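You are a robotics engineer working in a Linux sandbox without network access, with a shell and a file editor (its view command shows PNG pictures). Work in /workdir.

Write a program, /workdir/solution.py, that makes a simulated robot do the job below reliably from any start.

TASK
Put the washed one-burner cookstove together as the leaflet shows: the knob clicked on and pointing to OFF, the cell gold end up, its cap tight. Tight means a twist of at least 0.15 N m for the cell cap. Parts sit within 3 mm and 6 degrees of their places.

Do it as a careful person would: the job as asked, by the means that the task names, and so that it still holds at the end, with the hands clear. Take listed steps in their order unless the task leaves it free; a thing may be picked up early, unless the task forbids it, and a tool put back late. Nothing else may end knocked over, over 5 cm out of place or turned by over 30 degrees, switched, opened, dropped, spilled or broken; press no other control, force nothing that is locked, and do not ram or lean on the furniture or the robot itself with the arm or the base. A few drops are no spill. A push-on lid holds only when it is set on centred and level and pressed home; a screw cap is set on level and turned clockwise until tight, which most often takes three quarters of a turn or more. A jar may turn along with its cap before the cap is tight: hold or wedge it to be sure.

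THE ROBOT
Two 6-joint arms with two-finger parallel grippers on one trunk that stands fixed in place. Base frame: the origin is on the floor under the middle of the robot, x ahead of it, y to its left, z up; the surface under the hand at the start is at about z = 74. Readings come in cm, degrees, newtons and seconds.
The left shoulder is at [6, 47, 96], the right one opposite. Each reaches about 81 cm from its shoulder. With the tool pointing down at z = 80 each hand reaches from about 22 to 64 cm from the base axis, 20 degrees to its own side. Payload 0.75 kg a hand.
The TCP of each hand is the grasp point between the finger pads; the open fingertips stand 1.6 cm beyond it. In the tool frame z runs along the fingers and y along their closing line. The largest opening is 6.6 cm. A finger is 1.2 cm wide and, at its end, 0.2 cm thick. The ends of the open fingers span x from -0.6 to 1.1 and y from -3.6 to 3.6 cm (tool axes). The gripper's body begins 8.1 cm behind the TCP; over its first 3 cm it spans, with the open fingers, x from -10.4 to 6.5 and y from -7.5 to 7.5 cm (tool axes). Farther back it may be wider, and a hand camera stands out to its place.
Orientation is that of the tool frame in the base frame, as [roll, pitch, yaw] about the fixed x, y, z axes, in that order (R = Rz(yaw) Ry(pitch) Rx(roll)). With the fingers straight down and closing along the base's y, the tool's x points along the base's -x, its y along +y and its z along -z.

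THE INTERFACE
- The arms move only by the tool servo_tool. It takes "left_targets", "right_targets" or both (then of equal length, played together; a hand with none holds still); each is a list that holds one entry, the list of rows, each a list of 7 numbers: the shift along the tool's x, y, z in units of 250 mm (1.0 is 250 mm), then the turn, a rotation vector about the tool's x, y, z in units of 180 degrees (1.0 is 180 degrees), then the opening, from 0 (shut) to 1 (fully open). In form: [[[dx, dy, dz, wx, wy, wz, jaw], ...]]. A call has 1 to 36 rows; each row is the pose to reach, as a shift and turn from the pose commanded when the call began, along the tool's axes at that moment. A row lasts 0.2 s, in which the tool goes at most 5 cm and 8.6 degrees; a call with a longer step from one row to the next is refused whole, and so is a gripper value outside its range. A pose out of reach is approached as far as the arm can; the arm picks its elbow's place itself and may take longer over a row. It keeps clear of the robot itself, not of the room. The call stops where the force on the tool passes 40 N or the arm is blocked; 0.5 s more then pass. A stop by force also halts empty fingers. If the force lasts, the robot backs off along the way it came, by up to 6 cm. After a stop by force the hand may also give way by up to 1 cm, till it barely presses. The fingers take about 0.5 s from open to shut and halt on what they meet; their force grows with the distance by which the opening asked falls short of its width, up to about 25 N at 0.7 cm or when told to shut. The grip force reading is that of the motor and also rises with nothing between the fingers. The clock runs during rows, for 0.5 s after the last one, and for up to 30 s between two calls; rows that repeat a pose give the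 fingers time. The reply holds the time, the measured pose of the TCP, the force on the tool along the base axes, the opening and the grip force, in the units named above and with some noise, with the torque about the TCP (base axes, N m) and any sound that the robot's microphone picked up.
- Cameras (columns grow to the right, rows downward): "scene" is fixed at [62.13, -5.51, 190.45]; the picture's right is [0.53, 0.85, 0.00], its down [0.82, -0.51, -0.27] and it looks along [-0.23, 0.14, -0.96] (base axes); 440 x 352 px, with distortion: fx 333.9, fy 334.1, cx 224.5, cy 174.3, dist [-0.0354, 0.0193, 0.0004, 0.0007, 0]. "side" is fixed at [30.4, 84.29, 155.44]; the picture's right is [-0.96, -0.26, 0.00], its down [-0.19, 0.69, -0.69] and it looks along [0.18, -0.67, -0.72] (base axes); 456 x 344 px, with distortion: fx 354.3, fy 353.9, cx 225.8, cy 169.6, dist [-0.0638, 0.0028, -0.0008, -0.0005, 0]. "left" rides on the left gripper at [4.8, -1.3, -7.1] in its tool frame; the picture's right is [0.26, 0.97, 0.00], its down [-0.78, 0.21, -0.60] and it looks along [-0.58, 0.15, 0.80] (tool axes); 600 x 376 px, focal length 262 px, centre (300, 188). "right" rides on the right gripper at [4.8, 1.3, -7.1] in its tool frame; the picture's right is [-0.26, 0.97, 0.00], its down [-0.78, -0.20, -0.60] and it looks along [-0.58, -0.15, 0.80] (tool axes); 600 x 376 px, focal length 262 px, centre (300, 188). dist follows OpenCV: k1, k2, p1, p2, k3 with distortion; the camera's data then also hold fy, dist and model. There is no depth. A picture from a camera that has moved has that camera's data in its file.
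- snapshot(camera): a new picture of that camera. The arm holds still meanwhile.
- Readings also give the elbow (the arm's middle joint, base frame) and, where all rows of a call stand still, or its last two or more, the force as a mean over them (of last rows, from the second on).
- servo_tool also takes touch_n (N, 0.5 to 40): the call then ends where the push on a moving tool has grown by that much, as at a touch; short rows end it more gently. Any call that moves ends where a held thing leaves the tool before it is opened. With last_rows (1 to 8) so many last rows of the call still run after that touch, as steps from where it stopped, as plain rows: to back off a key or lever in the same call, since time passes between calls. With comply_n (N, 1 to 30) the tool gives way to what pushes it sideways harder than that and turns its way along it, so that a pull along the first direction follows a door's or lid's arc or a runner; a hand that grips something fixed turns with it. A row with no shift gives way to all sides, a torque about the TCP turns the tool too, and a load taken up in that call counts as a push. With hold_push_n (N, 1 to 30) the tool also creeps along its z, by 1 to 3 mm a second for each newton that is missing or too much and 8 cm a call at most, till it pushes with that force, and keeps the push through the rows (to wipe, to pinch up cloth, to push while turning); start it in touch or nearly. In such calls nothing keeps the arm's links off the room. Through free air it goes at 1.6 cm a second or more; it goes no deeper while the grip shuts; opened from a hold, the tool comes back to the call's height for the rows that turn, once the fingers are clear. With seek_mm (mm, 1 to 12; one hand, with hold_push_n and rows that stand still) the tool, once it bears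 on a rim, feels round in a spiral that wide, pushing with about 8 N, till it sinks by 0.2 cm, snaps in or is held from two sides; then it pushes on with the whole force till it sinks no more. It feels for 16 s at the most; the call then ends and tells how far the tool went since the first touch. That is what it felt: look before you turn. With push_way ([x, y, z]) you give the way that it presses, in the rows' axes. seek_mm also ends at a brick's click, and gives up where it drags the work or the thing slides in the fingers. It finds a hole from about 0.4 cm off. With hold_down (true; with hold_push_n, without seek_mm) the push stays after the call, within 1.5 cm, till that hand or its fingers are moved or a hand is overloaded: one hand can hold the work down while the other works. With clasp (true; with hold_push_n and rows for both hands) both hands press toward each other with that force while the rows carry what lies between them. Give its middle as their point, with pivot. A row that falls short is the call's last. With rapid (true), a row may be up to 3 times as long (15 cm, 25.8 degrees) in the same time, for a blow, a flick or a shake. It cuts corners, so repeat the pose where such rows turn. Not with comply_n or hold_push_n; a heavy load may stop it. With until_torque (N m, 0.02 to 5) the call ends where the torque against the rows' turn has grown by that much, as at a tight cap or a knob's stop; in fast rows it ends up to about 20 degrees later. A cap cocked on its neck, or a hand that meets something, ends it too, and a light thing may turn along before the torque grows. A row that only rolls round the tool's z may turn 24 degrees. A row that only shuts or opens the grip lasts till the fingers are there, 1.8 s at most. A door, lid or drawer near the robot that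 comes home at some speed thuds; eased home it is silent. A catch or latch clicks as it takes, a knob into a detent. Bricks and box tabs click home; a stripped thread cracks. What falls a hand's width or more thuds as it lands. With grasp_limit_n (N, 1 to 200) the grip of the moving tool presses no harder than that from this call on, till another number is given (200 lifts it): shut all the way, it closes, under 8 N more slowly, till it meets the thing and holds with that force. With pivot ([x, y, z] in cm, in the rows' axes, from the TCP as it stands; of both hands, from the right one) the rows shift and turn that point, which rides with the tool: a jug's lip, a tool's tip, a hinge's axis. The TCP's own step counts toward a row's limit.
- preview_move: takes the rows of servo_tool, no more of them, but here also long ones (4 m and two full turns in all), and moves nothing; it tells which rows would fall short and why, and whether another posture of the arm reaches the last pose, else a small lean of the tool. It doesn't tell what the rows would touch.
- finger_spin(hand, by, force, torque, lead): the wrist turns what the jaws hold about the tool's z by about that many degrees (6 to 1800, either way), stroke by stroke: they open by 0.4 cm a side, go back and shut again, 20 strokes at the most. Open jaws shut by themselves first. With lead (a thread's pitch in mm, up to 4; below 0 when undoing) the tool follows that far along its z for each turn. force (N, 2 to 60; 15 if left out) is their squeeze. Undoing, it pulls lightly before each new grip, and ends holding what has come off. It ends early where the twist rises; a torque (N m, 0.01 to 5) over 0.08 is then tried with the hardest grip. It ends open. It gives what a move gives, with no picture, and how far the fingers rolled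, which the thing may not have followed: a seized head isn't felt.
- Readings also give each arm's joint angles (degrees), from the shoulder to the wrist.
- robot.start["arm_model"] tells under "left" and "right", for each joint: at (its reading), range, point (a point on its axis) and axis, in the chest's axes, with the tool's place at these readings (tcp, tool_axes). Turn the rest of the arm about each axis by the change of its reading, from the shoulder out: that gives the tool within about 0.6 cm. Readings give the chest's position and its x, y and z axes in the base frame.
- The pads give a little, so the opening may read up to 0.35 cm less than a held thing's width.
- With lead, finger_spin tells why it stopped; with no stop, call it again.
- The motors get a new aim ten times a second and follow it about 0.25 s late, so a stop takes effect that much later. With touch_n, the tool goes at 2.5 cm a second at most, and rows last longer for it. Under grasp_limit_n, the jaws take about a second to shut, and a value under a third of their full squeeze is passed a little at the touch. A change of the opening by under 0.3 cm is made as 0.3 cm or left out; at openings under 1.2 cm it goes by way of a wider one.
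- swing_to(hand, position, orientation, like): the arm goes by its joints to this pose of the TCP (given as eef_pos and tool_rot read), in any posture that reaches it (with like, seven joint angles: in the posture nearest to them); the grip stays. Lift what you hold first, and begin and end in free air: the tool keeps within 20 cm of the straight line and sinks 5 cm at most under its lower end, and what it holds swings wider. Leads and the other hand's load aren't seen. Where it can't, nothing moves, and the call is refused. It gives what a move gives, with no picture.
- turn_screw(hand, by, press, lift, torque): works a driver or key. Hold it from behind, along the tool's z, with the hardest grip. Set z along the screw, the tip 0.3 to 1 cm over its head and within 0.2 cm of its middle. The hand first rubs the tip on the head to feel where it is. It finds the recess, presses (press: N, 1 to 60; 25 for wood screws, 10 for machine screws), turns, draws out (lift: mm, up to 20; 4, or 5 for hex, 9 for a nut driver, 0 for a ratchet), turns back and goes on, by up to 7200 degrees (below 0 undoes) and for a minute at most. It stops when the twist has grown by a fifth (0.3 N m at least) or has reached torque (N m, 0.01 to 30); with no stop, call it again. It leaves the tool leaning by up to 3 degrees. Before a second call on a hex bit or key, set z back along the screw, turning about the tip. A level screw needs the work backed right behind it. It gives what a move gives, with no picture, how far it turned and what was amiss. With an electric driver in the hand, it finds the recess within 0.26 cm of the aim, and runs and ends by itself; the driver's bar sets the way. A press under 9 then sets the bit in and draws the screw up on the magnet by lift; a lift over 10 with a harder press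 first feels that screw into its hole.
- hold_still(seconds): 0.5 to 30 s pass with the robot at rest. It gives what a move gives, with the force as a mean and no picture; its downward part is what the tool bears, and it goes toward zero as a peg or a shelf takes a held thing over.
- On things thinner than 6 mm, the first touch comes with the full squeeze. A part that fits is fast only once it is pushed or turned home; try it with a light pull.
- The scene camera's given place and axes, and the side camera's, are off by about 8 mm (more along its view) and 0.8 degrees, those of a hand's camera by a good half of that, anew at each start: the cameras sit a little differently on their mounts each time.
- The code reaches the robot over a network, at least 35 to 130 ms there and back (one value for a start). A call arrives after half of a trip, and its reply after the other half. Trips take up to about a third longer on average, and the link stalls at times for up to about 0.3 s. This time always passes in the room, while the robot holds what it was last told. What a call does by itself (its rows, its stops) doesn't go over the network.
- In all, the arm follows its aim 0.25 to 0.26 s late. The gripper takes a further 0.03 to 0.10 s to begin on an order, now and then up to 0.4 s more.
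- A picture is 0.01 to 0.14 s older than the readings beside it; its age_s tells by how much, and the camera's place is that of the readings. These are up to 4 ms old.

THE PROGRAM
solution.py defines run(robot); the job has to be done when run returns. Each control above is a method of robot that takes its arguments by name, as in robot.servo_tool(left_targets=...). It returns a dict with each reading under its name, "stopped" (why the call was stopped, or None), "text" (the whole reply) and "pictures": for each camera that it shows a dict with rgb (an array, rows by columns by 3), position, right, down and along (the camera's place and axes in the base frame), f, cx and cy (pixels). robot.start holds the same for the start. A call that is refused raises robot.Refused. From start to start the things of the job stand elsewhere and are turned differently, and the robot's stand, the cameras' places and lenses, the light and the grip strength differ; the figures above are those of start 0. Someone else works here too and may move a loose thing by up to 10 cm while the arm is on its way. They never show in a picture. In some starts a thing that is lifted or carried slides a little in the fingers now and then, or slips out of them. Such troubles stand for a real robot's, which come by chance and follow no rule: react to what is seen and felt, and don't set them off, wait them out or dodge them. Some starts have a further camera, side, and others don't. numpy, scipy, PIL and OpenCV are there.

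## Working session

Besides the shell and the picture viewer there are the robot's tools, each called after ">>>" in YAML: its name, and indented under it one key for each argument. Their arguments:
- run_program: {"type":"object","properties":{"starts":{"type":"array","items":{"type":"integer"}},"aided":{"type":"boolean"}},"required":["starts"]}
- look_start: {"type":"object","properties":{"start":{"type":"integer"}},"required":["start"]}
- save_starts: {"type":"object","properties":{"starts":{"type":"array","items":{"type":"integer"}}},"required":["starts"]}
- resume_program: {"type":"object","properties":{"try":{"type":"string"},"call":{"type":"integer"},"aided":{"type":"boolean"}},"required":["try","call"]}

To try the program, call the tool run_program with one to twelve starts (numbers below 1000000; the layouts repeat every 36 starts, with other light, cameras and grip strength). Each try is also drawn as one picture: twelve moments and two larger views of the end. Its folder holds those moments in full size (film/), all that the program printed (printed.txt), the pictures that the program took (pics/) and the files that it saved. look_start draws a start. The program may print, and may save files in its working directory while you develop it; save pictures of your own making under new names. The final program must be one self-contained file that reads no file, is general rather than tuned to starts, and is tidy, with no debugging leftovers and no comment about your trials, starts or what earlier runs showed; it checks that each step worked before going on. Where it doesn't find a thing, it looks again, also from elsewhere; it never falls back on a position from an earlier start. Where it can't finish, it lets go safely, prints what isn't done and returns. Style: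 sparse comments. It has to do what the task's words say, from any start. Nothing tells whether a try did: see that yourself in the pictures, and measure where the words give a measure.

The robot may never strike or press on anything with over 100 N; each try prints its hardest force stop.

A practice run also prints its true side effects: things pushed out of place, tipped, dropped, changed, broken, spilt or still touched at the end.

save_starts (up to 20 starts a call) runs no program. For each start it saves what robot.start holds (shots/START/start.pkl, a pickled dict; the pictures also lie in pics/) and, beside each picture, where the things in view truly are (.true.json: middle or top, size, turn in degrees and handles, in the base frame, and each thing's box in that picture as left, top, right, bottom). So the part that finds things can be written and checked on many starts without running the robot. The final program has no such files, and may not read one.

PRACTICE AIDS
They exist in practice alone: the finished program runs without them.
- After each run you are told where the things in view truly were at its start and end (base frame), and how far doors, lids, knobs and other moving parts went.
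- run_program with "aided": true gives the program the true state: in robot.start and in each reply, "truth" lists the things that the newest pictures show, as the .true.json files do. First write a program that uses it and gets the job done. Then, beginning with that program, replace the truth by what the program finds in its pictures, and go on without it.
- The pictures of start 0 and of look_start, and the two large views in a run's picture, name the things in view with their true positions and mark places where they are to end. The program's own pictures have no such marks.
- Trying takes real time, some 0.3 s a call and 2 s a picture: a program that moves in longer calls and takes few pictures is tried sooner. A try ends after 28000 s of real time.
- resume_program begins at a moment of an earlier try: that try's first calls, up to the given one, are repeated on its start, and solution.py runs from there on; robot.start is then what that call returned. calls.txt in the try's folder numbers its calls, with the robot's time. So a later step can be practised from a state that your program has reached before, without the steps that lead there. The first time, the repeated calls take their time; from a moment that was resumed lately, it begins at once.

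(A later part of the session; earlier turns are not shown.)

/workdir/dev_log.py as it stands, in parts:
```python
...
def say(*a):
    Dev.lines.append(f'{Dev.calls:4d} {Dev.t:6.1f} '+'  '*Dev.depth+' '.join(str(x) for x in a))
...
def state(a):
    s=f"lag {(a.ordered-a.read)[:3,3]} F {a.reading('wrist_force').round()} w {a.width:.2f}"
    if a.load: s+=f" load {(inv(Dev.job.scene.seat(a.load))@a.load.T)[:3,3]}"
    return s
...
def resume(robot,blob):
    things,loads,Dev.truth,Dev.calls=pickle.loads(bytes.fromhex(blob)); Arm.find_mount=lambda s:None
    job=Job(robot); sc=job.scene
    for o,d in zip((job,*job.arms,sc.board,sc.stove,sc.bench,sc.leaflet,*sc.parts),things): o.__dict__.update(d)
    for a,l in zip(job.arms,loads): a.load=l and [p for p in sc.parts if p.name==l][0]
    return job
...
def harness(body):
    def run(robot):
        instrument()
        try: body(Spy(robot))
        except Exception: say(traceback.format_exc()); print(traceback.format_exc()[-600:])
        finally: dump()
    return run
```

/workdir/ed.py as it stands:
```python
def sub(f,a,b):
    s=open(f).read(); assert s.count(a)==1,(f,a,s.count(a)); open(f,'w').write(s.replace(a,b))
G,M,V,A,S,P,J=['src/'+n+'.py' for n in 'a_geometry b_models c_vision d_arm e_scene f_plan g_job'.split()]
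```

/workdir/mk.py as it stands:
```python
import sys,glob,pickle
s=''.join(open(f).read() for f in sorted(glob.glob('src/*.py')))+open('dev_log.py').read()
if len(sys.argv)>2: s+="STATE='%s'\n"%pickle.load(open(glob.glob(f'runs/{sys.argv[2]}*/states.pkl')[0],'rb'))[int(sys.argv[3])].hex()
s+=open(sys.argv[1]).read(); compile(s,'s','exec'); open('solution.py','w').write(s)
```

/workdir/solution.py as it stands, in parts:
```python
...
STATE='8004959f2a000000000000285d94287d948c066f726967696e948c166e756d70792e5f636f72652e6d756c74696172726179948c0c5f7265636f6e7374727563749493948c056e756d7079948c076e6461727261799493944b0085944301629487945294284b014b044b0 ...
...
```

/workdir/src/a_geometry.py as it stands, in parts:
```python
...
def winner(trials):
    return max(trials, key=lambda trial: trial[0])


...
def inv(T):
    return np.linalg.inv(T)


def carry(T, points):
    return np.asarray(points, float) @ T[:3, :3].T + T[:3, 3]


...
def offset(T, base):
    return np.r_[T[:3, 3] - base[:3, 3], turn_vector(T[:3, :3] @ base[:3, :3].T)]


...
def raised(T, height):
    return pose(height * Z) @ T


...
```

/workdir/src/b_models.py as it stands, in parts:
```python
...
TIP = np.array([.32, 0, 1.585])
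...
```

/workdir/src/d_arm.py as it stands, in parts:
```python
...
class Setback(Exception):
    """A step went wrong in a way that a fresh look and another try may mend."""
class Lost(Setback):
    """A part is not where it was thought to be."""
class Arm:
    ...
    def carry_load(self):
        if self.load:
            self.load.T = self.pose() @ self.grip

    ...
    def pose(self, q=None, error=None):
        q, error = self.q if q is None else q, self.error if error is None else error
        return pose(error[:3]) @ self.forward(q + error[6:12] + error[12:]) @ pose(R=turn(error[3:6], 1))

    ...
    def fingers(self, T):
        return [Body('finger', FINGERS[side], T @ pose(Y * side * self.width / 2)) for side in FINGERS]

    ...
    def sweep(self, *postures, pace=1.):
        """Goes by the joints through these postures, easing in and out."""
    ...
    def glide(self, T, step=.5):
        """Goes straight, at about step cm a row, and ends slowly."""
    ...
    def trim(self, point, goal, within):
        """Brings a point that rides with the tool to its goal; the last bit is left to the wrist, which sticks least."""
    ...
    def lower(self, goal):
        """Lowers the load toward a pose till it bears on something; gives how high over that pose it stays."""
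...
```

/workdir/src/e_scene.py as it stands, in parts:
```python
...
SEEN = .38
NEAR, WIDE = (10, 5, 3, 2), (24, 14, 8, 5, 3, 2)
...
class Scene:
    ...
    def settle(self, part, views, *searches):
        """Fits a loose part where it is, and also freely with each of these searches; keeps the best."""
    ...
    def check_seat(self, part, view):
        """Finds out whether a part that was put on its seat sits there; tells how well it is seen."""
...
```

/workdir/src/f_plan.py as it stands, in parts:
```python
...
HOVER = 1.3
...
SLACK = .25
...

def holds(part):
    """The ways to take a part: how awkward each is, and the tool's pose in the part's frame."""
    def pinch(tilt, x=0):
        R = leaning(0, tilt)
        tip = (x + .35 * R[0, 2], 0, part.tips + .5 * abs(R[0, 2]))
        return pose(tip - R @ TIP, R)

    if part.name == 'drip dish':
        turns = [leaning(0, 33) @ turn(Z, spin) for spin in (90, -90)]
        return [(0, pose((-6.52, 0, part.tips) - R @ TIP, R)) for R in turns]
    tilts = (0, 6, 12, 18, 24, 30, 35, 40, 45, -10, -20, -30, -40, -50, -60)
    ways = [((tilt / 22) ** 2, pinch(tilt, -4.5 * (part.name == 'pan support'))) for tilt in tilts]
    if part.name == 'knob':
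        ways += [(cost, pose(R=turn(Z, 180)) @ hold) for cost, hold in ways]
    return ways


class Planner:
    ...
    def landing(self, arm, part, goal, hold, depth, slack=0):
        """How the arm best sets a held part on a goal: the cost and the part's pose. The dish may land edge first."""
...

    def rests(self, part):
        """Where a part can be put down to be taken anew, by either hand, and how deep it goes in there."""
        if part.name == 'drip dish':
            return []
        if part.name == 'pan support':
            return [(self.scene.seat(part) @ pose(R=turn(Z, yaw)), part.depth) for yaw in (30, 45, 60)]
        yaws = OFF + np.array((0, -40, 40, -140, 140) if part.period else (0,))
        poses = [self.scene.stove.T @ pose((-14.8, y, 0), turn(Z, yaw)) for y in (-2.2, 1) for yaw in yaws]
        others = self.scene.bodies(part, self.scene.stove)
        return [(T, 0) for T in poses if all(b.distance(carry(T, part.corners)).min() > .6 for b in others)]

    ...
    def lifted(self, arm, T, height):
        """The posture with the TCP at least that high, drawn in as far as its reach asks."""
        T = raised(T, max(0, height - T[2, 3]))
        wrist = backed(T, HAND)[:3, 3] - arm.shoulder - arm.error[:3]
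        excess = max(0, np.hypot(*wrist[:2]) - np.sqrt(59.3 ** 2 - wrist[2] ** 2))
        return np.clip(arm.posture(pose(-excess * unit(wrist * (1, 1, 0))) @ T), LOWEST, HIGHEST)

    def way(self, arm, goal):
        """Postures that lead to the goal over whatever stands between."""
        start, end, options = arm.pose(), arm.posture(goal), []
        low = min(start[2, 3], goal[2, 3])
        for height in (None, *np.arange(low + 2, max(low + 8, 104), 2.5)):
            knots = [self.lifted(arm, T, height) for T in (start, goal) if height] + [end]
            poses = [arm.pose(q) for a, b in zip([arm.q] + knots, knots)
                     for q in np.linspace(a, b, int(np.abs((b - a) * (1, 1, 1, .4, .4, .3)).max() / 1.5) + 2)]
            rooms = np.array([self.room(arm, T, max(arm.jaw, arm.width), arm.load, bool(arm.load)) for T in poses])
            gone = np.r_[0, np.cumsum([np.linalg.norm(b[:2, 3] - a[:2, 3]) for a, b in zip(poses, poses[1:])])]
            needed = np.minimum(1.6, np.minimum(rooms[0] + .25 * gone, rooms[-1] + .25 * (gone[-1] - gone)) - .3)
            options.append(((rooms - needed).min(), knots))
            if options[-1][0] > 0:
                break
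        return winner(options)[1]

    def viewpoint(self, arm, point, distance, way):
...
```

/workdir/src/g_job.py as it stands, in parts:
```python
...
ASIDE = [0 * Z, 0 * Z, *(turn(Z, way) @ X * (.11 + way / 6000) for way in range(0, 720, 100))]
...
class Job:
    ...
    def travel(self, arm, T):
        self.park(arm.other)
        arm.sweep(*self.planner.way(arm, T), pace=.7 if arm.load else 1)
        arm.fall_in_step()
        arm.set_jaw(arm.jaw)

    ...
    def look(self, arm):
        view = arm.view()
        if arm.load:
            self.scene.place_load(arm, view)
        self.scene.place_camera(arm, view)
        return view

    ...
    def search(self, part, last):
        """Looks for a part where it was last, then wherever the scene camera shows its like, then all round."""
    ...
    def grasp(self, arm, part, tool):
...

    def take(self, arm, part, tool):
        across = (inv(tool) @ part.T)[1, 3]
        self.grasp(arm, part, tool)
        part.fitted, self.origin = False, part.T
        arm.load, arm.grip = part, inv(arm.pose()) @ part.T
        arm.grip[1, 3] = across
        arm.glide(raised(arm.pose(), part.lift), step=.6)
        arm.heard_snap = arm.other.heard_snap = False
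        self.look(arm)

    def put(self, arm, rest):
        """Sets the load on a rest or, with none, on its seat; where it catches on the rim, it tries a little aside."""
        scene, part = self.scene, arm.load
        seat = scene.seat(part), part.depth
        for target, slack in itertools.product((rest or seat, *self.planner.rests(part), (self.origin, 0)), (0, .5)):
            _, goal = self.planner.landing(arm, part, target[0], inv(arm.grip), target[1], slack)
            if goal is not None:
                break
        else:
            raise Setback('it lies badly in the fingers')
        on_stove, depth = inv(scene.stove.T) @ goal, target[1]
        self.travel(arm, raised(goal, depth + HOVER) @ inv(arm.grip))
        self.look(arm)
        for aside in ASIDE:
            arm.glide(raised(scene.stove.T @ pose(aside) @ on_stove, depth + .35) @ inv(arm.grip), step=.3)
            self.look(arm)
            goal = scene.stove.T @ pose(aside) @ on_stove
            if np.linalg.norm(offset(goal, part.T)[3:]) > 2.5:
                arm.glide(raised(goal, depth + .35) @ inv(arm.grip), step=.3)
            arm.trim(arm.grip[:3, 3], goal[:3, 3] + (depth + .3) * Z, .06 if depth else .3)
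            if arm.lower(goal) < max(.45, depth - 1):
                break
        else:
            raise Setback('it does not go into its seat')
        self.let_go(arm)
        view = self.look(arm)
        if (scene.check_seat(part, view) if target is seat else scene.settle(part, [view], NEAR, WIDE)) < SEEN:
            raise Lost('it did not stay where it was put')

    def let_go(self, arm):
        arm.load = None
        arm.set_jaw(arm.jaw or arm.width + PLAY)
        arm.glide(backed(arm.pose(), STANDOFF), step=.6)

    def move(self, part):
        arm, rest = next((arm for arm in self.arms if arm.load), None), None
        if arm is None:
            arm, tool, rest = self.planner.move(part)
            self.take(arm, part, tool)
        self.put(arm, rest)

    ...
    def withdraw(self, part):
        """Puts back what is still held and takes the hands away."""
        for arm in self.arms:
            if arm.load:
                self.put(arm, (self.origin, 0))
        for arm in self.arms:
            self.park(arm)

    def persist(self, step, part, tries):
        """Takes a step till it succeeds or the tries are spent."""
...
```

View /workdir/runs/026_start6/film.png

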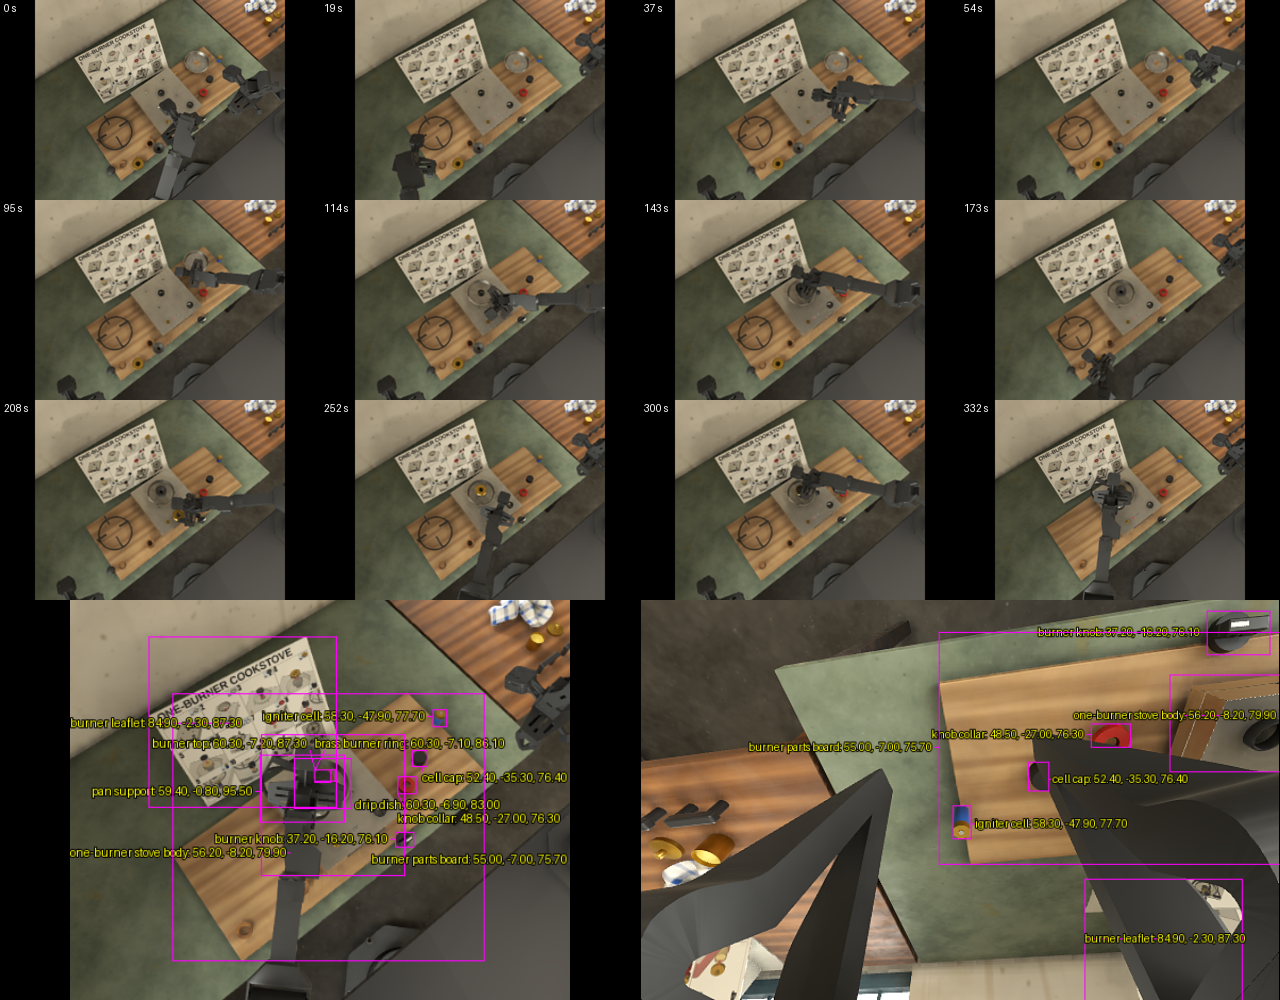

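```bash
cd /workdir && python3 -c "
import cv2,numpy as np
a=[cv2.imread(f'runs/026_start6/pics/{n}_left.png') for n in (232,234)]
cv2.imwrite('v/a.png',(255*(np.hstack(a)/255)**.7).astype('uint8'))"; for r in 025_start14 025_start20 025_start9 025_start13 025_start21 022_start0 022_start5 022_start16; do echo $r; grep -E "(move pan|look.*pan support seat|held thing)" runs/$r/log.txt | sed -E 's/q \[.*\] cam [^]]*\]//' | grep -v '\*\*' | cut -c1-170; done
```

```text
025_start14
 165  262.4 move pan support left tilt 12 cost 0.5 rest False
 179  282.1 look #38 left  pan support seat [-2.34 25.65 -5.66] tilt [0.2 0.5] yaw -13.6 | true [47.9, 28.6, 79.9] T1 y167.0 err [-0.04 -0.09  0.11]
 182  290.4 look #39 left  pan support seat [-0.11 -0.05  1.8 ] tilt [0.  0.4] yaw -0.2 | true [50.1, 3.0, 87.5] T1 y90.0 err [-0.05 -0.15 -0.02]
 184  292.7 look #40 left  pan support seat [-0.12  0.07  0.76] tilt [0.4 0.4] yaw -0.1 | true [50.1, 3.2, 86.5] T1 y90.0 err [-0.06 -0.23 -0.07]
 263  433.2 !! Setback travel stopped in row 7 (right hand): the held thing left the tool; the commanded pose is now the measured one
025_start20
 168  271.4 move pan support left tilt 12 cost 0.5 rest False
 183  291.7 look #36 left  pan support seat [-0.11 26.09 -5.85] tilt [-0.1  0.5] yaw -0.1 | true [60.1, 39.0, 79.8] T1 y-90.0 err [ 0.01 -0.01  0.03]
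 186  298.5 look #37 left  pan support seat [-0.03 -0.32  2.31] tilt [-0.3 -0.1] yaw -0.4 | true [60.1, 12.7, 88.0] T0 y-90.0 err [-0.05 -0.11 -0.02]
 188  301.1 look #38 left  pan support seat [-0.03  0.01  1.58] tilt [-0.1  0.4] yaw -0.1 | true [60.1, 13.0, 87.2] T1 y-90.0 err [-0.03 -0.09  0.06]
025_start9
 156  258.0 move pan support left tilt 12 cost 0.5 rest False
 164  270.2 look #35 left  pan support seat [-2.95 25.73 -5.84] tilt [0.1 0.9] yaw -23.7 | true [52.2, 33.7, 79.8] T1 y-114.0 err [-0.    0.03  0.03]
 165  273.9 !! Setback travel stopped in row 8 (left hand): the held thing left the tool; the commanded pose is now the measured one
 173  283.4 move pan support left tilt 12 cost 0.5 rest False
 181  299.1 look #39 left  pan support seat [-3.66 28.73 -6.93] tilt [-0.  -0.1] yaw -35.1 | true [51.4, 36.7, 78.7] T0 y-125.0 err [ 0.05 -0.03  0.04]
 182  302.2 !! Setback travel stopped in row 5 (left hand): the held thing left the tool; the commanded pose is now the measured one
 192  315.0 move pan support left tilt 12 cost 0.5 rest False
 202  332.7 look #43 left  pan support seat [-5.14 29.28 -5.8 ] tilt [-0.1  1.2] yaw -32.4 | true [50.1, 37.2, 79.8] T1 y-122.0 err [-0.02 -0.01  0.07]
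 205  340.2 look #44 left  pan support seat [-0.09 -0.23  1.9 ] tilt [-0.8  0.4] yaw -0.1 | true [55.1, 7.8, 87.6] T1 y-90.0 err [ 0.01 -0.08 -0.02]
 207  342.5 look #45 left  pan support seat [-0.17 -0.13  0.71] tilt [-0.2  0.7] yaw -0.2 | true [55.0, 7.9, 86.4] T1 y-90.0 err [ 0.04 -0.11 -0.02]
025_start13
 167  280.9 move pan support left tilt 30 cost 11.1 rest True
 177  295.7 look #35 left  pan support seat [ 0.17 26.57 -5.99] tilt [0.5 0.2] yaw 0.3 | true [55.3, 19.5, 79.7] T1 y-90.0 err [ 0.02 -0.04 -0.01]
 180  302.6 look #36 left  pan support seat [-0.2   0.35  1.17] tilt [1.  0.7] yaw -44.8 | true [55.0, -6.7, 86.8] T1 y-135.0 err [-0.03 -0.08  0.05]
 182  305.0 look #37 left  pan support seat [-0.04  0.15  0.51] tilt [-0.1 -0.1] yaw -45.0 | true [55.1, -6.8, 86.2] T0 y-135.0 err [-0.01 -0.12 -0.02]
 194  321.9 move pan support right tilt 12 cost 0.6 rest False
 205  342.0 look #40 right  pan support seat [-0.06 -0.14  1.08] tilt [-0.5  0.6] yaw 44.9 | true [55.1, -7.1, 86.7] T1 y-135.0 err [ 0.02 -0.14  0.06]
 208  347.4 look #41 right  pan support seat [-0.19  0.01  1.74] tilt [0.1 0.8] yaw -0.1 | true [55.0, -7.0, 87.4] T1 y180.0 err [ 0.01 -0.14  0.02]
 210  349.5 look #42 right  pan support seat [-0.26  0.06  0.93] tilt [0.1 0.9] yaw -0.1 | true [54.9, -6.9, 86.6] T1 y180.0 err [ 0.03 -0.2   0.01]
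025_start21
 155  259.7 move pan support left tilt 24 cost 1.9 rest False
 165  274.7 look #38 left  pan support seat [ 0.13 26.28 -5.75] tilt [0.1 0.3] yaw 0.3 | true [50.3, 24.1, 79.9] T1 y-90.0 err [0.   0.08 0.02]
 168  283.7 look #39 left  pan support seat [-0.03  0.1   1.54] tilt [0.8 0. ] yaw -0.0 | true [50.2, -1.9, 87.2] T1 y-180.0 err [-0.09 -0.13  0.01]
 170  285.9 look #40 left  pan support seat [-0.07  0.16  0.59] tilt [ 0.8 -0.3] yaw -0.3 | true [50.1, -1.8, 86.3] T1 y180.0 err [-0.07 -0.15 -0.04]
022_start0
 135  217.7 move pan support left tilt 0 cost 0.1 rest False
 147  234.1 look #31 left  pan support seat [ 0.08 26.23 -5.85] tilt [0.2 0.5] yaw -0.3 | true [50.2, 34.1, 79.8] T1 y-90.0 err [-0.01  0.06  0.03]
 150  241.0 look #32 left  pan support seat [0.26 0.12 1.9 ] tilt [0.4 0.1] yaw -0.1 | true [50.4, 8.1, 87.5] T1 y-90.0 err [-0.04 -0.07  0.07]
 152  243.4 look #33 left  pan support seat [-0.    0.16  0.6 ] tilt [0.6 0.6] yaw -0.2 | true [50.2, 8.1, 86.2] T1 y-90.0 err [-0.07 -0.04  0.08]
022_start5
 139  225.0 move pan support left tilt 12 cost 0.5 rest False
 149  239.1 look #31 left  pan support seat [-0.79 29.9  -5.55] tilt [0.2 0.8] yaw -3.5 | true [49.3, 32.8, 80.1] T1 y87.0 err [0.07 0.01 0.03]
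 152  247.8 look #32 left  pan support seat [-0.2  -0.05  1.49] tilt [0.6 0.4] yaw 0.0 | true [50.0, 3.0, 87.2] T1 y0.0 err [-0.06 -0.15 -0.03]
 154  249.9 look #33 left  pan support seat [-0.2   0.07  0.65] tilt [0.2 0.4] yaw 0.3 | true [50.0, 3.2, 86.3] T1 y0.0 err [-0.07 -0.21  0.02]
022_start16
 138  234.2 move pan support left tilt 24 cost 2.1 rest False
 147  248.0 look #31 left  pan support seat [-1.36 35.74 -5.87] tilt [0.1 0.8] yaw -0.1 | true [58.7, 43.6, 79.7] T1 y180.0 err [ 0.05 -0.01  0.11]
 150  255.9 look #32 left  pan support seat [-0.37 -0.08  1.44] tilt [0.1 0.7] yaw -0.3 | true [59.9, 7.9, 87.1] T1 y180.0 err [-0.11 -0.15  0.01]
 152  258.3 look #33 left  pan support seat [-0.21  0.06  0.5 ] tilt [-0.3  0. ] yaw -0.3 | true [60.0, 8.1, 86.2] T0 y180.0 err [-0.1  -0.2  -0.03]
```

View /workdir/v/a.png

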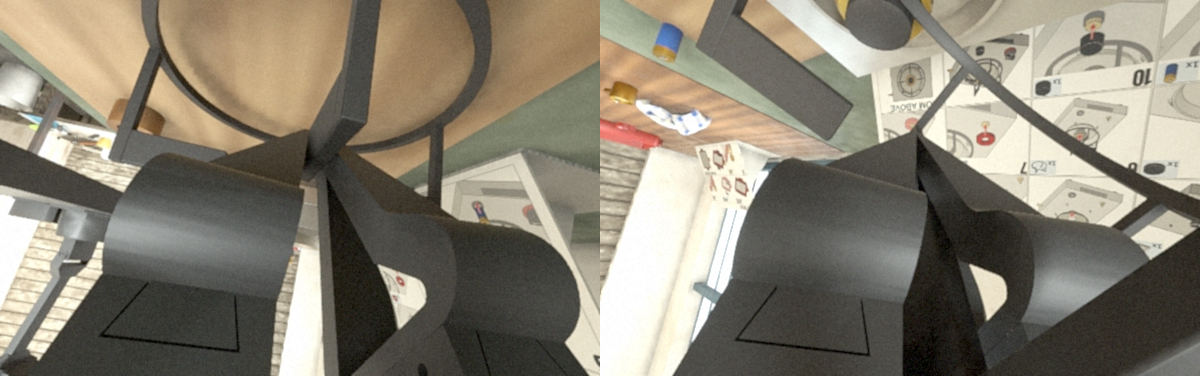

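```bash
cd /workdir && python3 - <<'EOF'
open('dev_a.py','w').write('''
def body(robot):
    job=resume(robot,STATE); arm=job.arms[0]; p=arm.load
    p.T=job.origin; _,_,rest=job.planner.move(p); arm.carry_load()
    c,g=job.planner.landing(arm,p,rest[0],inv(arm.grip),rest[1])
    kn=job.planner.way(arm,raised(g,rest[1]+HOVER)@inv(arm.grip)); say(np.array(kn))
    arm.sweep(*kn[:2],pace=.7); job.look(arm); say(state(arm))
    for s in (.3,.6,.8,1):
        arm.sweep(kn[1]+s*(kn[2]-kn[1]),pace=.7); job.look(arm); say(state(arm))
run=harness(body)
''')
EOF
python3 mk.py dev_a.py 025_start6 199; grep -h -A1 "grip moved" runs/02[125]_*/log.txt | grep -v '^--' | paste - - | python3 -c "
import sys,re,numpy as np
for l in sys.stdin:
    m=re.search(r'place_load ([\d.]+) grip moved \[(.*?)\]',l); v=np.array(m[2].split(),float)
    if np.linalg.norm(v[:3])>.3 or np.linalg.norm(v[3:])>4 or float(m[1])<.45: print(m[1],v.round(1),re.sub(r'q \[.*\] cam [^]]*\]','',l.split('look')[1]).strip()[:150])
"
```

```text
0.72 [ 0.4 -0.  -0.4 -2.3  0.5 -3.6] #11 right  drip dish seat [  4.46 -27.61  -4.7 ] tilt [ 2.  -0.3] | true [54.8, -19.5, 78.2] T3 y174.0 err [-0.26 -0.11  0.16]
0.59 [-0.4 -0.1 -0.3  1.4  1.  -2.1] #11 right  drip dish seat [  7.42 -32.66  -4.81] tilt [-2.8 -0.3] | true [67.5, -19.8, 78.0] T3 y46.0 err [-0.02  0.2   0.25]
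0.73 [ 0.3 -0.1 -0.3 -2.   0.7 -3. ] #11 right  drip dish seat [  4.59 -27.6   -4.73] tilt [1.7 0.1] | true [54.9, -19.5, 78.2] T2 y174.0 err [-0.23 -0.09  0.13]
0.81 [ 0.   0.   0.5 -0.3  1.8 -0.6] #47 left  knob seat [-0.16 -0.03  1.92] tilt [-0.1  1.9] yaw 0.8 | true [36.1, 14.6, 86.7] T1 y-90.0 err [ 0.03  0.13 -0.06]
0.74 [-0.2 -0.1 -0.3 -1.   0.7  0.2] #11 right  drip dish seat [  6.26 -28.17  -4.63] tilt [0.9 1.5] | true [56.5, -25.1, 78.1] T2 y113.0 err [-0.14 -0.05  0.32]
0.65 [-0.2  0.6 -0.2 -6.2 -2.2  1.6] #17 left  mixing tube seat [0.39 0.39 4.72] tilt [ 3.2 -6. ] | true [50.3, 3.3, 87.6] T7 y60.0 err [-0.14 -0.06 -0.  ]
0.77 [ 0.2 -0.   0.2  0.1  0.6 -0. ] #27 left  burner top seat [-0.25  0.21  1.41] tilt [0.7 0.9] | true [50.0, 3.2, 88.6] T1 y147.0 err [-0.14 -0.02  0.09]
0.59 [-0.2 -0.1 -0.2  1.5 -0.4 -0.7] #11 right  drip dish seat [  7.6  -32.95  -4.72] tilt [-0.7 -0.8] | true [67.7, -20.1, 78.1] T2 y44.0 err [-0.03  0.18  0.24]
0.74 [ 0.6 -0.  -0.2  0.2  7.2 -0. ] #19 left  mixing tube seat [-0.58  0.33  3.67] tilt [3.5 6.1] | true [59.8, 13.1, 86.5] T7 y-73.0 err [-0.06 -0.08  0.05]
0.77 [ 1.3  0.2  0.  -1.   7.1 -1.5] #33 left  pan support seat [-2.23 -0.36  2.8 ] tilt [0.3 7.8] yaw 2.2 | true [58.4, 12.6, 88.4] T8 y-88.0 err [-0.08 -0.17  0.04]
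0.78 [ 1.2  0.4 -0.2 -3.3  7.1 -0.9] #34 left  pan support seat [-2.18 -0.35  2.82] tilt [1.7 7.6] yaw 2.1 | true [58.5, 12.5, 88.5] T8 y-88.0 err [-0.15 -0.13 -0.03]
0.56 [-0.6 -0.2 -0.2  1.8  0.8 -3.1] #11 right  drip dish seat [  6.25 -31.63  -4.61] tilt [-3.1  0.9] | true [56.3, -28.7, 78.4] T4 y76.0 err [0.04 0.13 0.05]
0.77 [-0.4 -0.   0.   0.1 -2.4 -0. ] #48 left  pan support seat [-0.03  0.01  0.14] tilt [-1.1 -0.5] yaw -44.9 | true [60.1, -6.8, 85.9] T1 y45.0 err [-0.01 -0.18 -0.09]
0.65 [ 0.5 -0.1 -0.4 -1.5  0.  -2.9] #15 right  drip dish seat [  8.04 -26.81  -4.82] tilt [ 0.4 -1.7] | true [63.3, -33.8, 78.0] T2 y-86.0 err [-0.14 -0.    0.24]
0.74 [ 0.2 -0.  -0.4 -1.8 -0.2 -1.6] #18 right  drip dish seat [ -0.61 -23.67  -4.59] tilt [ 1.7 -0. ] | true [49.7, -20.6, 78.4] T2 y113.0 err [-0.05 -0.12  0.07]
0.59 [ 0.  -0.2 -0.3  1.7  0.8 -0.1] #15 right  drip dish seat [  7.95 -32.85  -4.61] tilt [-1.2 -1.2] | true [68.0, -20.1, 78.3] T2 y44.0 err [0.08 0.27 0.15]
0.52 [-0.7 -0.2  0.1  3.  -0.5 -3. ] #15 right  drip dish seat [  5.32 -29.67  -4.98] tilt [-3.1 -0.7] | true [65.2, -36.4, 78.3] T3 y98.0 err [ 0.26 -0.23 -0.22]
0.88 [ 0.1  0.2 -0.3 -0.6  0.  -1.7] #16 right  drip dish seat [-0.35 -0.24  2.43] tilt [-1.2  0.7] | true [59.8, -7.3, 85.6] T1 y157.0 err [-0.01  0.07 -0.11]
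0.65 [ 0.5 -0.1 -0.4 -0.8 -0.1 -3.9] #15 right  drip dish seat [  6.73 -27.19  -4.73] tilt [-0.4 -1.7] | true [62.1, -19.1, 78.2] T2 y-131.0 err [-0.22 -0.08  0.13]
0.77 [ 0.8  0.   1.6 -0.1 -0.   0.6] #39 left  pan support seat [-3.66 28.73 -6.93] tilt [-0.  -0.1] yaw -35.1 | true [51.4, 36.7, 78.7] T0 y-125.0 err [ 0.05 -0.03  0.04]
0.67 [ 0.2  0.   0.1  0.   4.7 -0. ] #49 right  collar seat [ 0.02 -0.39  1.83] tilt [-4.1  2.2] | true [41.2, 14.2, 84.5] T4 y-165.0 err [ 0.02 -0.11 -0.01]
0.59 [-0.  -0.  -0.   1.2 -4.3  0. ] #69 right  cap seat [0.05 0.18 2.84] tilt [ 3.4 -3.3] | true [41.2, 0.6, 87.0] T3 y125.0 err [-0.03 -0.    0.01]
0.66 [ 0.1 -0.  -0.   0.2  6.2 -0. ] #71 right  cap seat [-0.16 -0.27  1.39] tilt [-5.9  3.2] | true [41.2, 0.4, 85.5] T8 y127.0 err [-0.13 -0.07  0.06]
```

>>> resume_program:
  try: "025_start6"
  call: 199
  aided: true

```text
start 6: the program ran to its end; ended at 338 s after 10 calls; force stops 0; side effects: gs stand is still touched; picture: runs/027_start6/film.png
truly, at the start (base frame, cm): drip dish middle [65.0, -36.9, 76.0], turned 94.0 degrees; mixing tube middle [39.0, 10.8, 78.1], turned -153.0 degrees; brass burner ring middle [39.7, 22.9, 76.2], turned -7.0 degrees; burner top middle [45.3, 35.2, 75.1], turned -167.0 degrees; pan support middle [59.4, 23.4, 78.7], turned -4.0 degrees; knob collar middle [48.5, -27.0, 76.3], turned -90.0 degrees; igniter cell middle [58.3, -47.9, 77.7], turned -13.0 degrees; burner knob middle [37.2, -16.2, 76.1], turned -93.0 degrees; cell cap middle [52.4, -35.3, 76.4], turned 128.0 degrees; one-burner stove body middle [56.2, -8.2, 79.9], turned -90.0 degrees; burner parts board middle [55.0, -7.0, 75.7], turned -90.0 degrees
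truly, at the end (base frame, cm): drip dish middle [60.3, -6.9, 83.0], turned 156.0 degrees; mixing tube middle [60.2, -7.1, 82.9], turned -161.0 degrees; brass burner ring middle [60.2, -7.2, 86.1], turned -95.0 degrees; burner top middle [60.3, -7.2, 87.2], turned 74.0 degrees; pan support middle [59.9, -1.1, 95.7], turned 39.0 degrees; knob collar middle [48.5, -27.0, 76.3], turned -90.0 degrees; igniter cell middle [58.3, -47.9, 77.7], turned -13.0 degrees; burner knob middle [37.2, -16.2, 76.1], turned -93.0 degrees; cell cap middle [52.4, -35.3, 76.4], turned 128.0 degrees; one-burner stove body middle [56.2, -8.2, 79.9], turned -90.0 degrees; burner parts board middle [55.0, -7.0, 75.7], turned -90.0 degrees; burner leaflet middle [84.9, -2.3, 87.3], turned -95.0 degrees
```

```bash
cd /workdir && cat runs/027_start6/log.txt | cut -c1-260
```

```text
 199    0.0 move pan support left tilt 40 cost 15.6 rest True
 199    0.0 [[ -5.7   42.97  43.6  -40.25  91.5   83.26]
 [-44.88  47.79  35.05  -0.87  57.05  -2.83]
 [-44.87  57.33  33.72  -0.82  48.84  -2.91]]
 201  329.3 place_load 0.21 grip moved [ 0.02  0.04  0.02 -0.48 -0.09 -0.53]
 201  329.3 look #0 left q [-43.  47.  34.   0.  58.  -2.] cam 0.60 [-0.06 -0.11 -0.1  -0.17  0.12  0.02] pan support seat [ 0.18  3.92 11.53] tilt [ 1.3 -1.4] yaw -43.1 | true [59.1, -0.6, 95.5] T38 y45.0 err [ 1.12 -2.63  1.7 ]
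 201  329.3 lag [-1.95 -2.4   0.1 ] F [-10.  20.   2.] w 0.88 load [ 0.18  3.92 11.53]
 203  331.5 place_load 0.22 grip moved [-0.08  0.04  0.02 -0.23 -0.41  0.08]
 203  331.5 look #1 left q [-43.  48.  35.   1.  54.  -2.] cam 0.67 [ 0.06  0.05 -0.05 -0.02  0.01  0.1 ] pan support seat [ 1.26  2.94 11.94] tilt [-0.7 -4.3] yaw -43.2 | true [59.5, -0.9, 95.6] T44 y42.0 err [ 1.63 -3.19  2.  ]
 203  331.5 lag [-2.08 -2.21 -3.05] F [-2. 12. 17.] w 0.96 load [ 1.26  2.94 11.94]
 205  333.7 place_load 0.21 grip moved [-0.01 -0.05  0.01  0.13 -0.18 -0.1 ]
 205  333.7 look #2 left q [-43.  51.  33.   1.  52.  -2.] cam 0.69 [ 0.06  0.05 -0.02 -0.11  0.03  0.08] pan support seat [2.14 2.27 9.91] tilt [-1.4 -4.7] yaw -43.1 | true [59.7, -1.1, 95.7] T45 y41.0 err [ 2.28 -3.57 -0.12]
 205  333.7 lag [-2.24 -2.26 -3.16] F [-10.  18.  14.] w 0.55 load [2.14 2.27 9.91]
 207  335.8 place_load 0.20 grip moved [-0.02 -0.04 -0.01  0.13 -0.32  0.09]
 207  335.8 look #3 left q [-42.  53.  33.   1.  50.  -2.] cam 0.68 [-0.01  0.07  0.03  0.01  0.09  0.01] pan support seat [2.85 2.28 8.35] tilt [-2.  -4.7] yaw -42.7 | true [59.8, -0.9, 95.6] T45 y39.0 err [ 2.89 -3.71 -1.59]
 207  335.8 lag [-2.75 -2.47 -3.75] F [ 2. 10. 19.] w 0.13 load [2.85 2.28 8.35]
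 209  338.0 place_load 0.21 grip moved [-0.13 -0.02  0.01  0.13 -0.88  0.06]
 209  338.0 look #4 left q [-43.  53.  33.   1.  49.  -2.] cam 0.70 [ 0.03  0.06 -0.01 -0.01  0.03 -0.01] pan support seat [3.25 1.7  8.64] tilt [-3.4 -6.3] yaw -43.1 | true [59.9, -1.1, 95.7] T46 y39.0 err [ 3.09 -3.97 -1.41]
 209  338.0 lag [-2.69 -2.35 -5.62] F [-8. 20. 26.] w 0.13 load [3.25 1.7  8.64]
```

```bash
cd /workdir && cat > /tmp/e5.py <<'EOF'
import sys; sys.path.insert(0,'/workdir')
from ed import *
sub(P,'''        """Postures that lead to the goal over whatever stands between."""''','''        """Postures that lead to the goal over whatever stands between, with room for a load to droop."""''')
sub(P,'''            options.append(((rooms - needed).min(), knots))
            if options[-1][0] > 0:
                break
        return winner(options)[1]
''','''            options.append(((rooms - needed).min(), height))
            if options[-1][0] > 0:
                break
        height, spare = winner(options)[1], droop(arm.load) if arm.load else 0
        return [self.lifted(arm, T, height + spare) for T in (start, goal) if height] + [end]
''')
sub(P,'''def holds(part):''','''def droop(part):
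    return part.radius / 2


def holds(part):''')
s=open(J).read()
a,b=s.index('    def take(self, arm, part, tool):'),s.index('    def let_go(')
s=s[:a]+'''    def take(self, arm, part, tool):
        """Takes a part up; tells whether it has stayed put in the fingers."""
        across = (inv(tool) @ part.T)[1, 3]
        self.grasp(arm, part, tool)
        self.origin, arm.load, arm.grip = part.T, part, inv(arm.pose()) @ part.T
        arm.grip[1, 3] = across
        pinched = carry(inv(arm.grip), TIP)
        arm.glide(raised(arm.pose(), part.lift), step=.6)
        arm.heard_snap = arm.other.heard_snap = False
        self.look(arm)
        return np.linalg.norm(carry(arm.grip, pinched) - TIP) < .7

    def bring(self, arm, targets):
        """Carries the load over the first target that it can land on; gives that target and the load's pose there."""
        part, planner = arm.load, self.planner
        for height in (droop(part), 0, None)[part.radius < 5:]:
            for target, slack in itertools.product(targets, (0, 2 * SLACK)):
                _, goal = planner.landing(arm, part, target[0], inv(arm.grip), target[1], slack)
                if goal is not None:
                    break
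            else:
                raise Setback('it lies badly in the fingers')
        return target, goal

    def put(self, arm, rest):
        """Sets the load on a rest or, with none, on its seat; where it catches on the rim, it tries a little aside."""
        scene, part = self.scene, arm.load
        seat = scene.seat(part), part.depth
        target, on_stove = self.bring(arm, (rest or seat, *self.planner.rests(part), (self.origin, 0)))
        depth = target[1]
        for aside in ASIDE:
            arm.glide(raised(scene.stove.T @ pose(aside) @ on_stove, depth + .35) @ inv(arm.grip), step=.3)
            self.look(arm)
            goal = scene.stove.T @ pose(aside) @ on_stove
            if np.linalg.norm(offset(goal, part.T)[3:]) > 2.5:
                arm.glide(raised(goal, depth + .35) @ inv(arm.grip), step=.3)
            arm.trim(arm.grip[:3, 3], goal[:3, 3] + (depth + .3) * Z, .06 if depth else .3)
            if arm.lower(goal) < max(.45, depth - 1) or not depth:
                break
        else:
            raise Setback('it does not go into its seat')
        self.let_go(arm)
        view = self.look(arm)
        if (scene.check_seat(part, view) if target is seat else scene.settle(part, [view], NEAR, WIDE)) < SEEN:
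            raise Lost('it did not stay where it was put')

'''+s[b:]
a,b=s.index('    def bring('),s.index('    def put(')
s=s[:a]+'''    def bring(self, arm, targets):
        """Carries the load over the first target that it can land on; gives that, and its pose there on the stove."""
        part, planner = arm.load, self.planner
        for height in (droop(part) * (part.radius > 5), 0, 0):
            target, goal = planner.first_landing(arm, targets)
            on_stove, grip, hover = inv(self.scene.stove.T) @ goal, arm.grip, raised(goal, target[1] + HOVER) @ inv(arm.grip)
            self.travel(arm, arm.pose(planner.lifted(arm, hover, hover[2, 3] + height)) if height else hover)
            self.look(arm)
            if not height and np.linalg.norm(offset(arm.grip, grip)[3:]) < 4:
                break
        return target, on_stove

'''+s[b:]
open(J,'w').write(s)
sub(P,'''    def rests(self, part):''','''    def first_landing(self, arm, targets):
        for target, slack in itertools.product(targets, (0, 2 * SLACK)):
            _, goal = self.landing(arm, arm.load, target[0], inv(arm.grip), target[1], slack)
            if goal is not None:
                return target, goal
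        raise Setback('it lies badly in the fingers')

    def rests(self, part):''')
sub(J,'''            self.take(arm, part, tool)
''','''            if not self.take(arm, part, tool):
                rest = self.origin, 0
''')
EOF
python3 /tmp/e5.py; cat > dev_a.py <<'EOF'
def body(robot):
    job=resume(robot,STATE)
    for p in job.scene.parts[4:]:
        if not job.persist(job.install,p,8): break
    job.withdraw(p)
run=harness(body)
EOF
python3 mk.py dev_a.py 025_start6 199
```

```text
(no output)
```

>>> resume_program:
  try: "025_start6"
  call: 199
  aided: true

```text
start 6: the program ran to its end; ended at 749 s after 272 calls; force stops 1, the hardest at 51 N; side effects: none; picture: runs/028_start6/film.png
truly, at the start (base frame, cm): drip dish middle [65.0, -36.9, 76.0], turned 94.0 degrees; mixing tube middle [39.0, 10.8, 78.1], turned -153.0 degrees; brass burner ring middle [39.7, 22.9, 76.2], turned -7.0 degrees; burner top middle [45.3, 35.2, 75.1], turned -167.0 degrees; pan support middle [59.4, 23.4, 78.7], turned -4.0 degrees; knob collar middle [48.5, -27.0, 76.3], turned -90.0 degrees; igniter cell middle [58.3, -47.9, 77.7], turned -13.0 degrees; burner knob middle [37.2, -16.2, 76.1], turned -93.0 degrees; cell cap middle [52.4, -35.3, 76.4], turned 128.0 degrees; one-burner stove body middle [56.2, -8.2, 79.9], turned -90.0 degrees; burner parts board middle [55.0, -7.0, 75.7], turned -90.0 degrees
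truly, at the end (base frame, cm): drip dish middle [60.3, -7.0, 83.0], turned 156.0 degrees; mixing tube middle [60.3, -7.0, 82.9], turned -161.0 degrees; brass burner ring middle [60.3, -7.0, 86.1], turned -94.0 degrees; burner top middle [60.3, -7.0, 87.2], turned 71.0 degrees; pan support middle [60.2, -6.9, 85.7], turned 0.0 degrees; knob collar middle [46.3, -0.5, 82.6], turned -70.0 degrees; igniter cell middle [46.4, -14.6, 81.9], turned 32.0 degrees; burner knob middle [46.3, -0.6, 84.5], turned -90.0 degrees; cell cap middle [46.3, -14.6, 83.6], turned 116.0 degrees
knob: stopped in row 3 (left hand): the force on the tool passed its limit at 51 N (the readings are from after the stop); the commanded pose is now the measured one
```

```bash
cd /workdir && cat > lg.sh <<'EOF'
#!/bin/bash
# lg.sh run pattern
grep -E "${2:-move |check_seat|Setback|lower left|settle|stroke}" runs/$1/log.txt | sed -E 's/ cam ([0-9.]+) \[[^]]*\]/ c\1/; s/ +/ /g' | cut -c1-${3:-170}
EOF
chmod +x lg.sh; ./lg.sh 028_start6 "move |check_seat|Setback|look.*pan|stroke" 200
```

```text
 202 330.9 look #0 left q [-40. 53. 36. -16. 55. 21.] c0.81 pan support seat [-1.95 1.26 5.34] tilt [0.8 1.2] yaw 29.5 | true [58.3, -5.7, 91.0] T1 y29.0 err [-0.06 -0.18 0.02]
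 205 334.2 look #1 left q [-40. 62. 26. -15. 56. 21.] c0.82 pan support seat [-0.41 0.25 1.28] tilt [0.8 0.9] yaw 29.8 | true [59.8, -6.7, 87.0] T1 y30.0 err [-0.03 -0.19 -0.05]
 207 336.3 look #2 left q [-40. 62. 28. -16. 54. 21.] c0.80 pan support seat [-0.1 0.07 0.3 ] tilt [-1.6 -0.5] yaw 30.0 | true [60.0, -6.7, 86.0] T2 y30.0 err [-0.01 -0.22 -0.02]
 219 353.1 move pan support right tilt 24 cost 2.2 rest False
 228 370.8 look #5 right q [38. 45. 53. -4. 60. 11.] c0.80 pan support seat [-0. -0.24 0.89] tilt [-0.7 0.1] yaw 29.8 | true [60.1, -7.2, 86.5] T1 y30.0 err [ 0.02 -0.07 0.07]
 231 375.1 look #6 right q [ 44. 51. 33. -16. 80. 46.] c0.82 pan support seat [-1.17 -0.74 5.9 ] tilt [-0. 1.1] yaw 0.5 | true [59.1, -7.7, 91.6] T1 y0.0 err [-0.08 -0.11 -0.03]
 234 378.3 look #7 right q [ 44. 55. 33. -16. 77. 47.] c0.83 pan support seat [-0.43 -0.05 1.15] tilt [-0.4 1.2] yaw 0.5 | true [59.8, -7.0, 86.8] T2 y0.0 err [-0.04 -0.09 0.03]
 236 380.4 look #8 right q [ 44. 55. 34. -16. 76. 48.] c0.80 pan support seat [-0.33 0.11 1.03] tilt [0.1 0.9] yaw 0.3 | true [59.9, -6.8, 86.7] T1 y0.0 err [-0.07 -0.14 0. ]
 247 395.6 check_seat 0.83 fitted True pan support seat [ 0.03 0.09 -0. ] tilt [0. 0.] yaw 0.1 | true [60.1, -6.9, 85.7] T0 y0.0 err [ 0.02 -0.05 -0.02]
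 247 395.6 move collar right tilt 12 cost 0.5 rest False
 274 436.7 check_seat 0.83 fitted True collar seat [ 0.11 0.08 -0. ] tilt [0. 0.] | true [46.3, -0.5, 82.6] T0 y-70.0 err [-0.04 0.05 0.06]
 274 436.7 move knob left tilt 38 cost 4.3 rest False
 297 475.9 check_seat 0.76 fitted True knob seat [-0.04 -0.02 0. ] tilt [0. 0.] yaw 1.3 | true [46.2, -0.5, 84.7] T0 y-88.0 err [-0.04 0.04 0.02]
 313 496.8 !! Setback press stopped in row 3 (left hand): the force on the tool passed its limit at 51 N (the readings are from after the stop); the commanded pose is now the measured one
 334 523.0 check_seat 0.77 fitted True knob seat [0.03 0.03 0. ] tilt [0. 0.] yaw -0.2 | true [46.2, -0.5, 84.5] T0 y-91.0 err [ 0.02 -0.03 0.02]
 334 523.0 move cell right tilt 0 cost 0.0 rest False
 363 569.8 check_seat 0.65 fitted True cell seat [0.05 0.05 0. ] tilt [0. 0.] | true [46.3, -14.5, 81.9] T0 y33.0 err [-0.07 -0.09 0. ]
 363 569.8 move cap right tilt 0 cost 0.0 rest False
 386 603.7 check_seat 0.51 fitted True cap seat [0. 0.02 0. ] tilt [0. 0.] | true [46.3, -14.6, 84.2] T0 y152.0 err [-0.1 -0.08 -0.02]
 386 603.7 stroke right tilt 0 span 320
 411 642.5 stroke right tilt 0 span 320
 440 688.3 stroke right tilt 0 span 320
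 458 721.5 stroke right tilt 0 span 320
```

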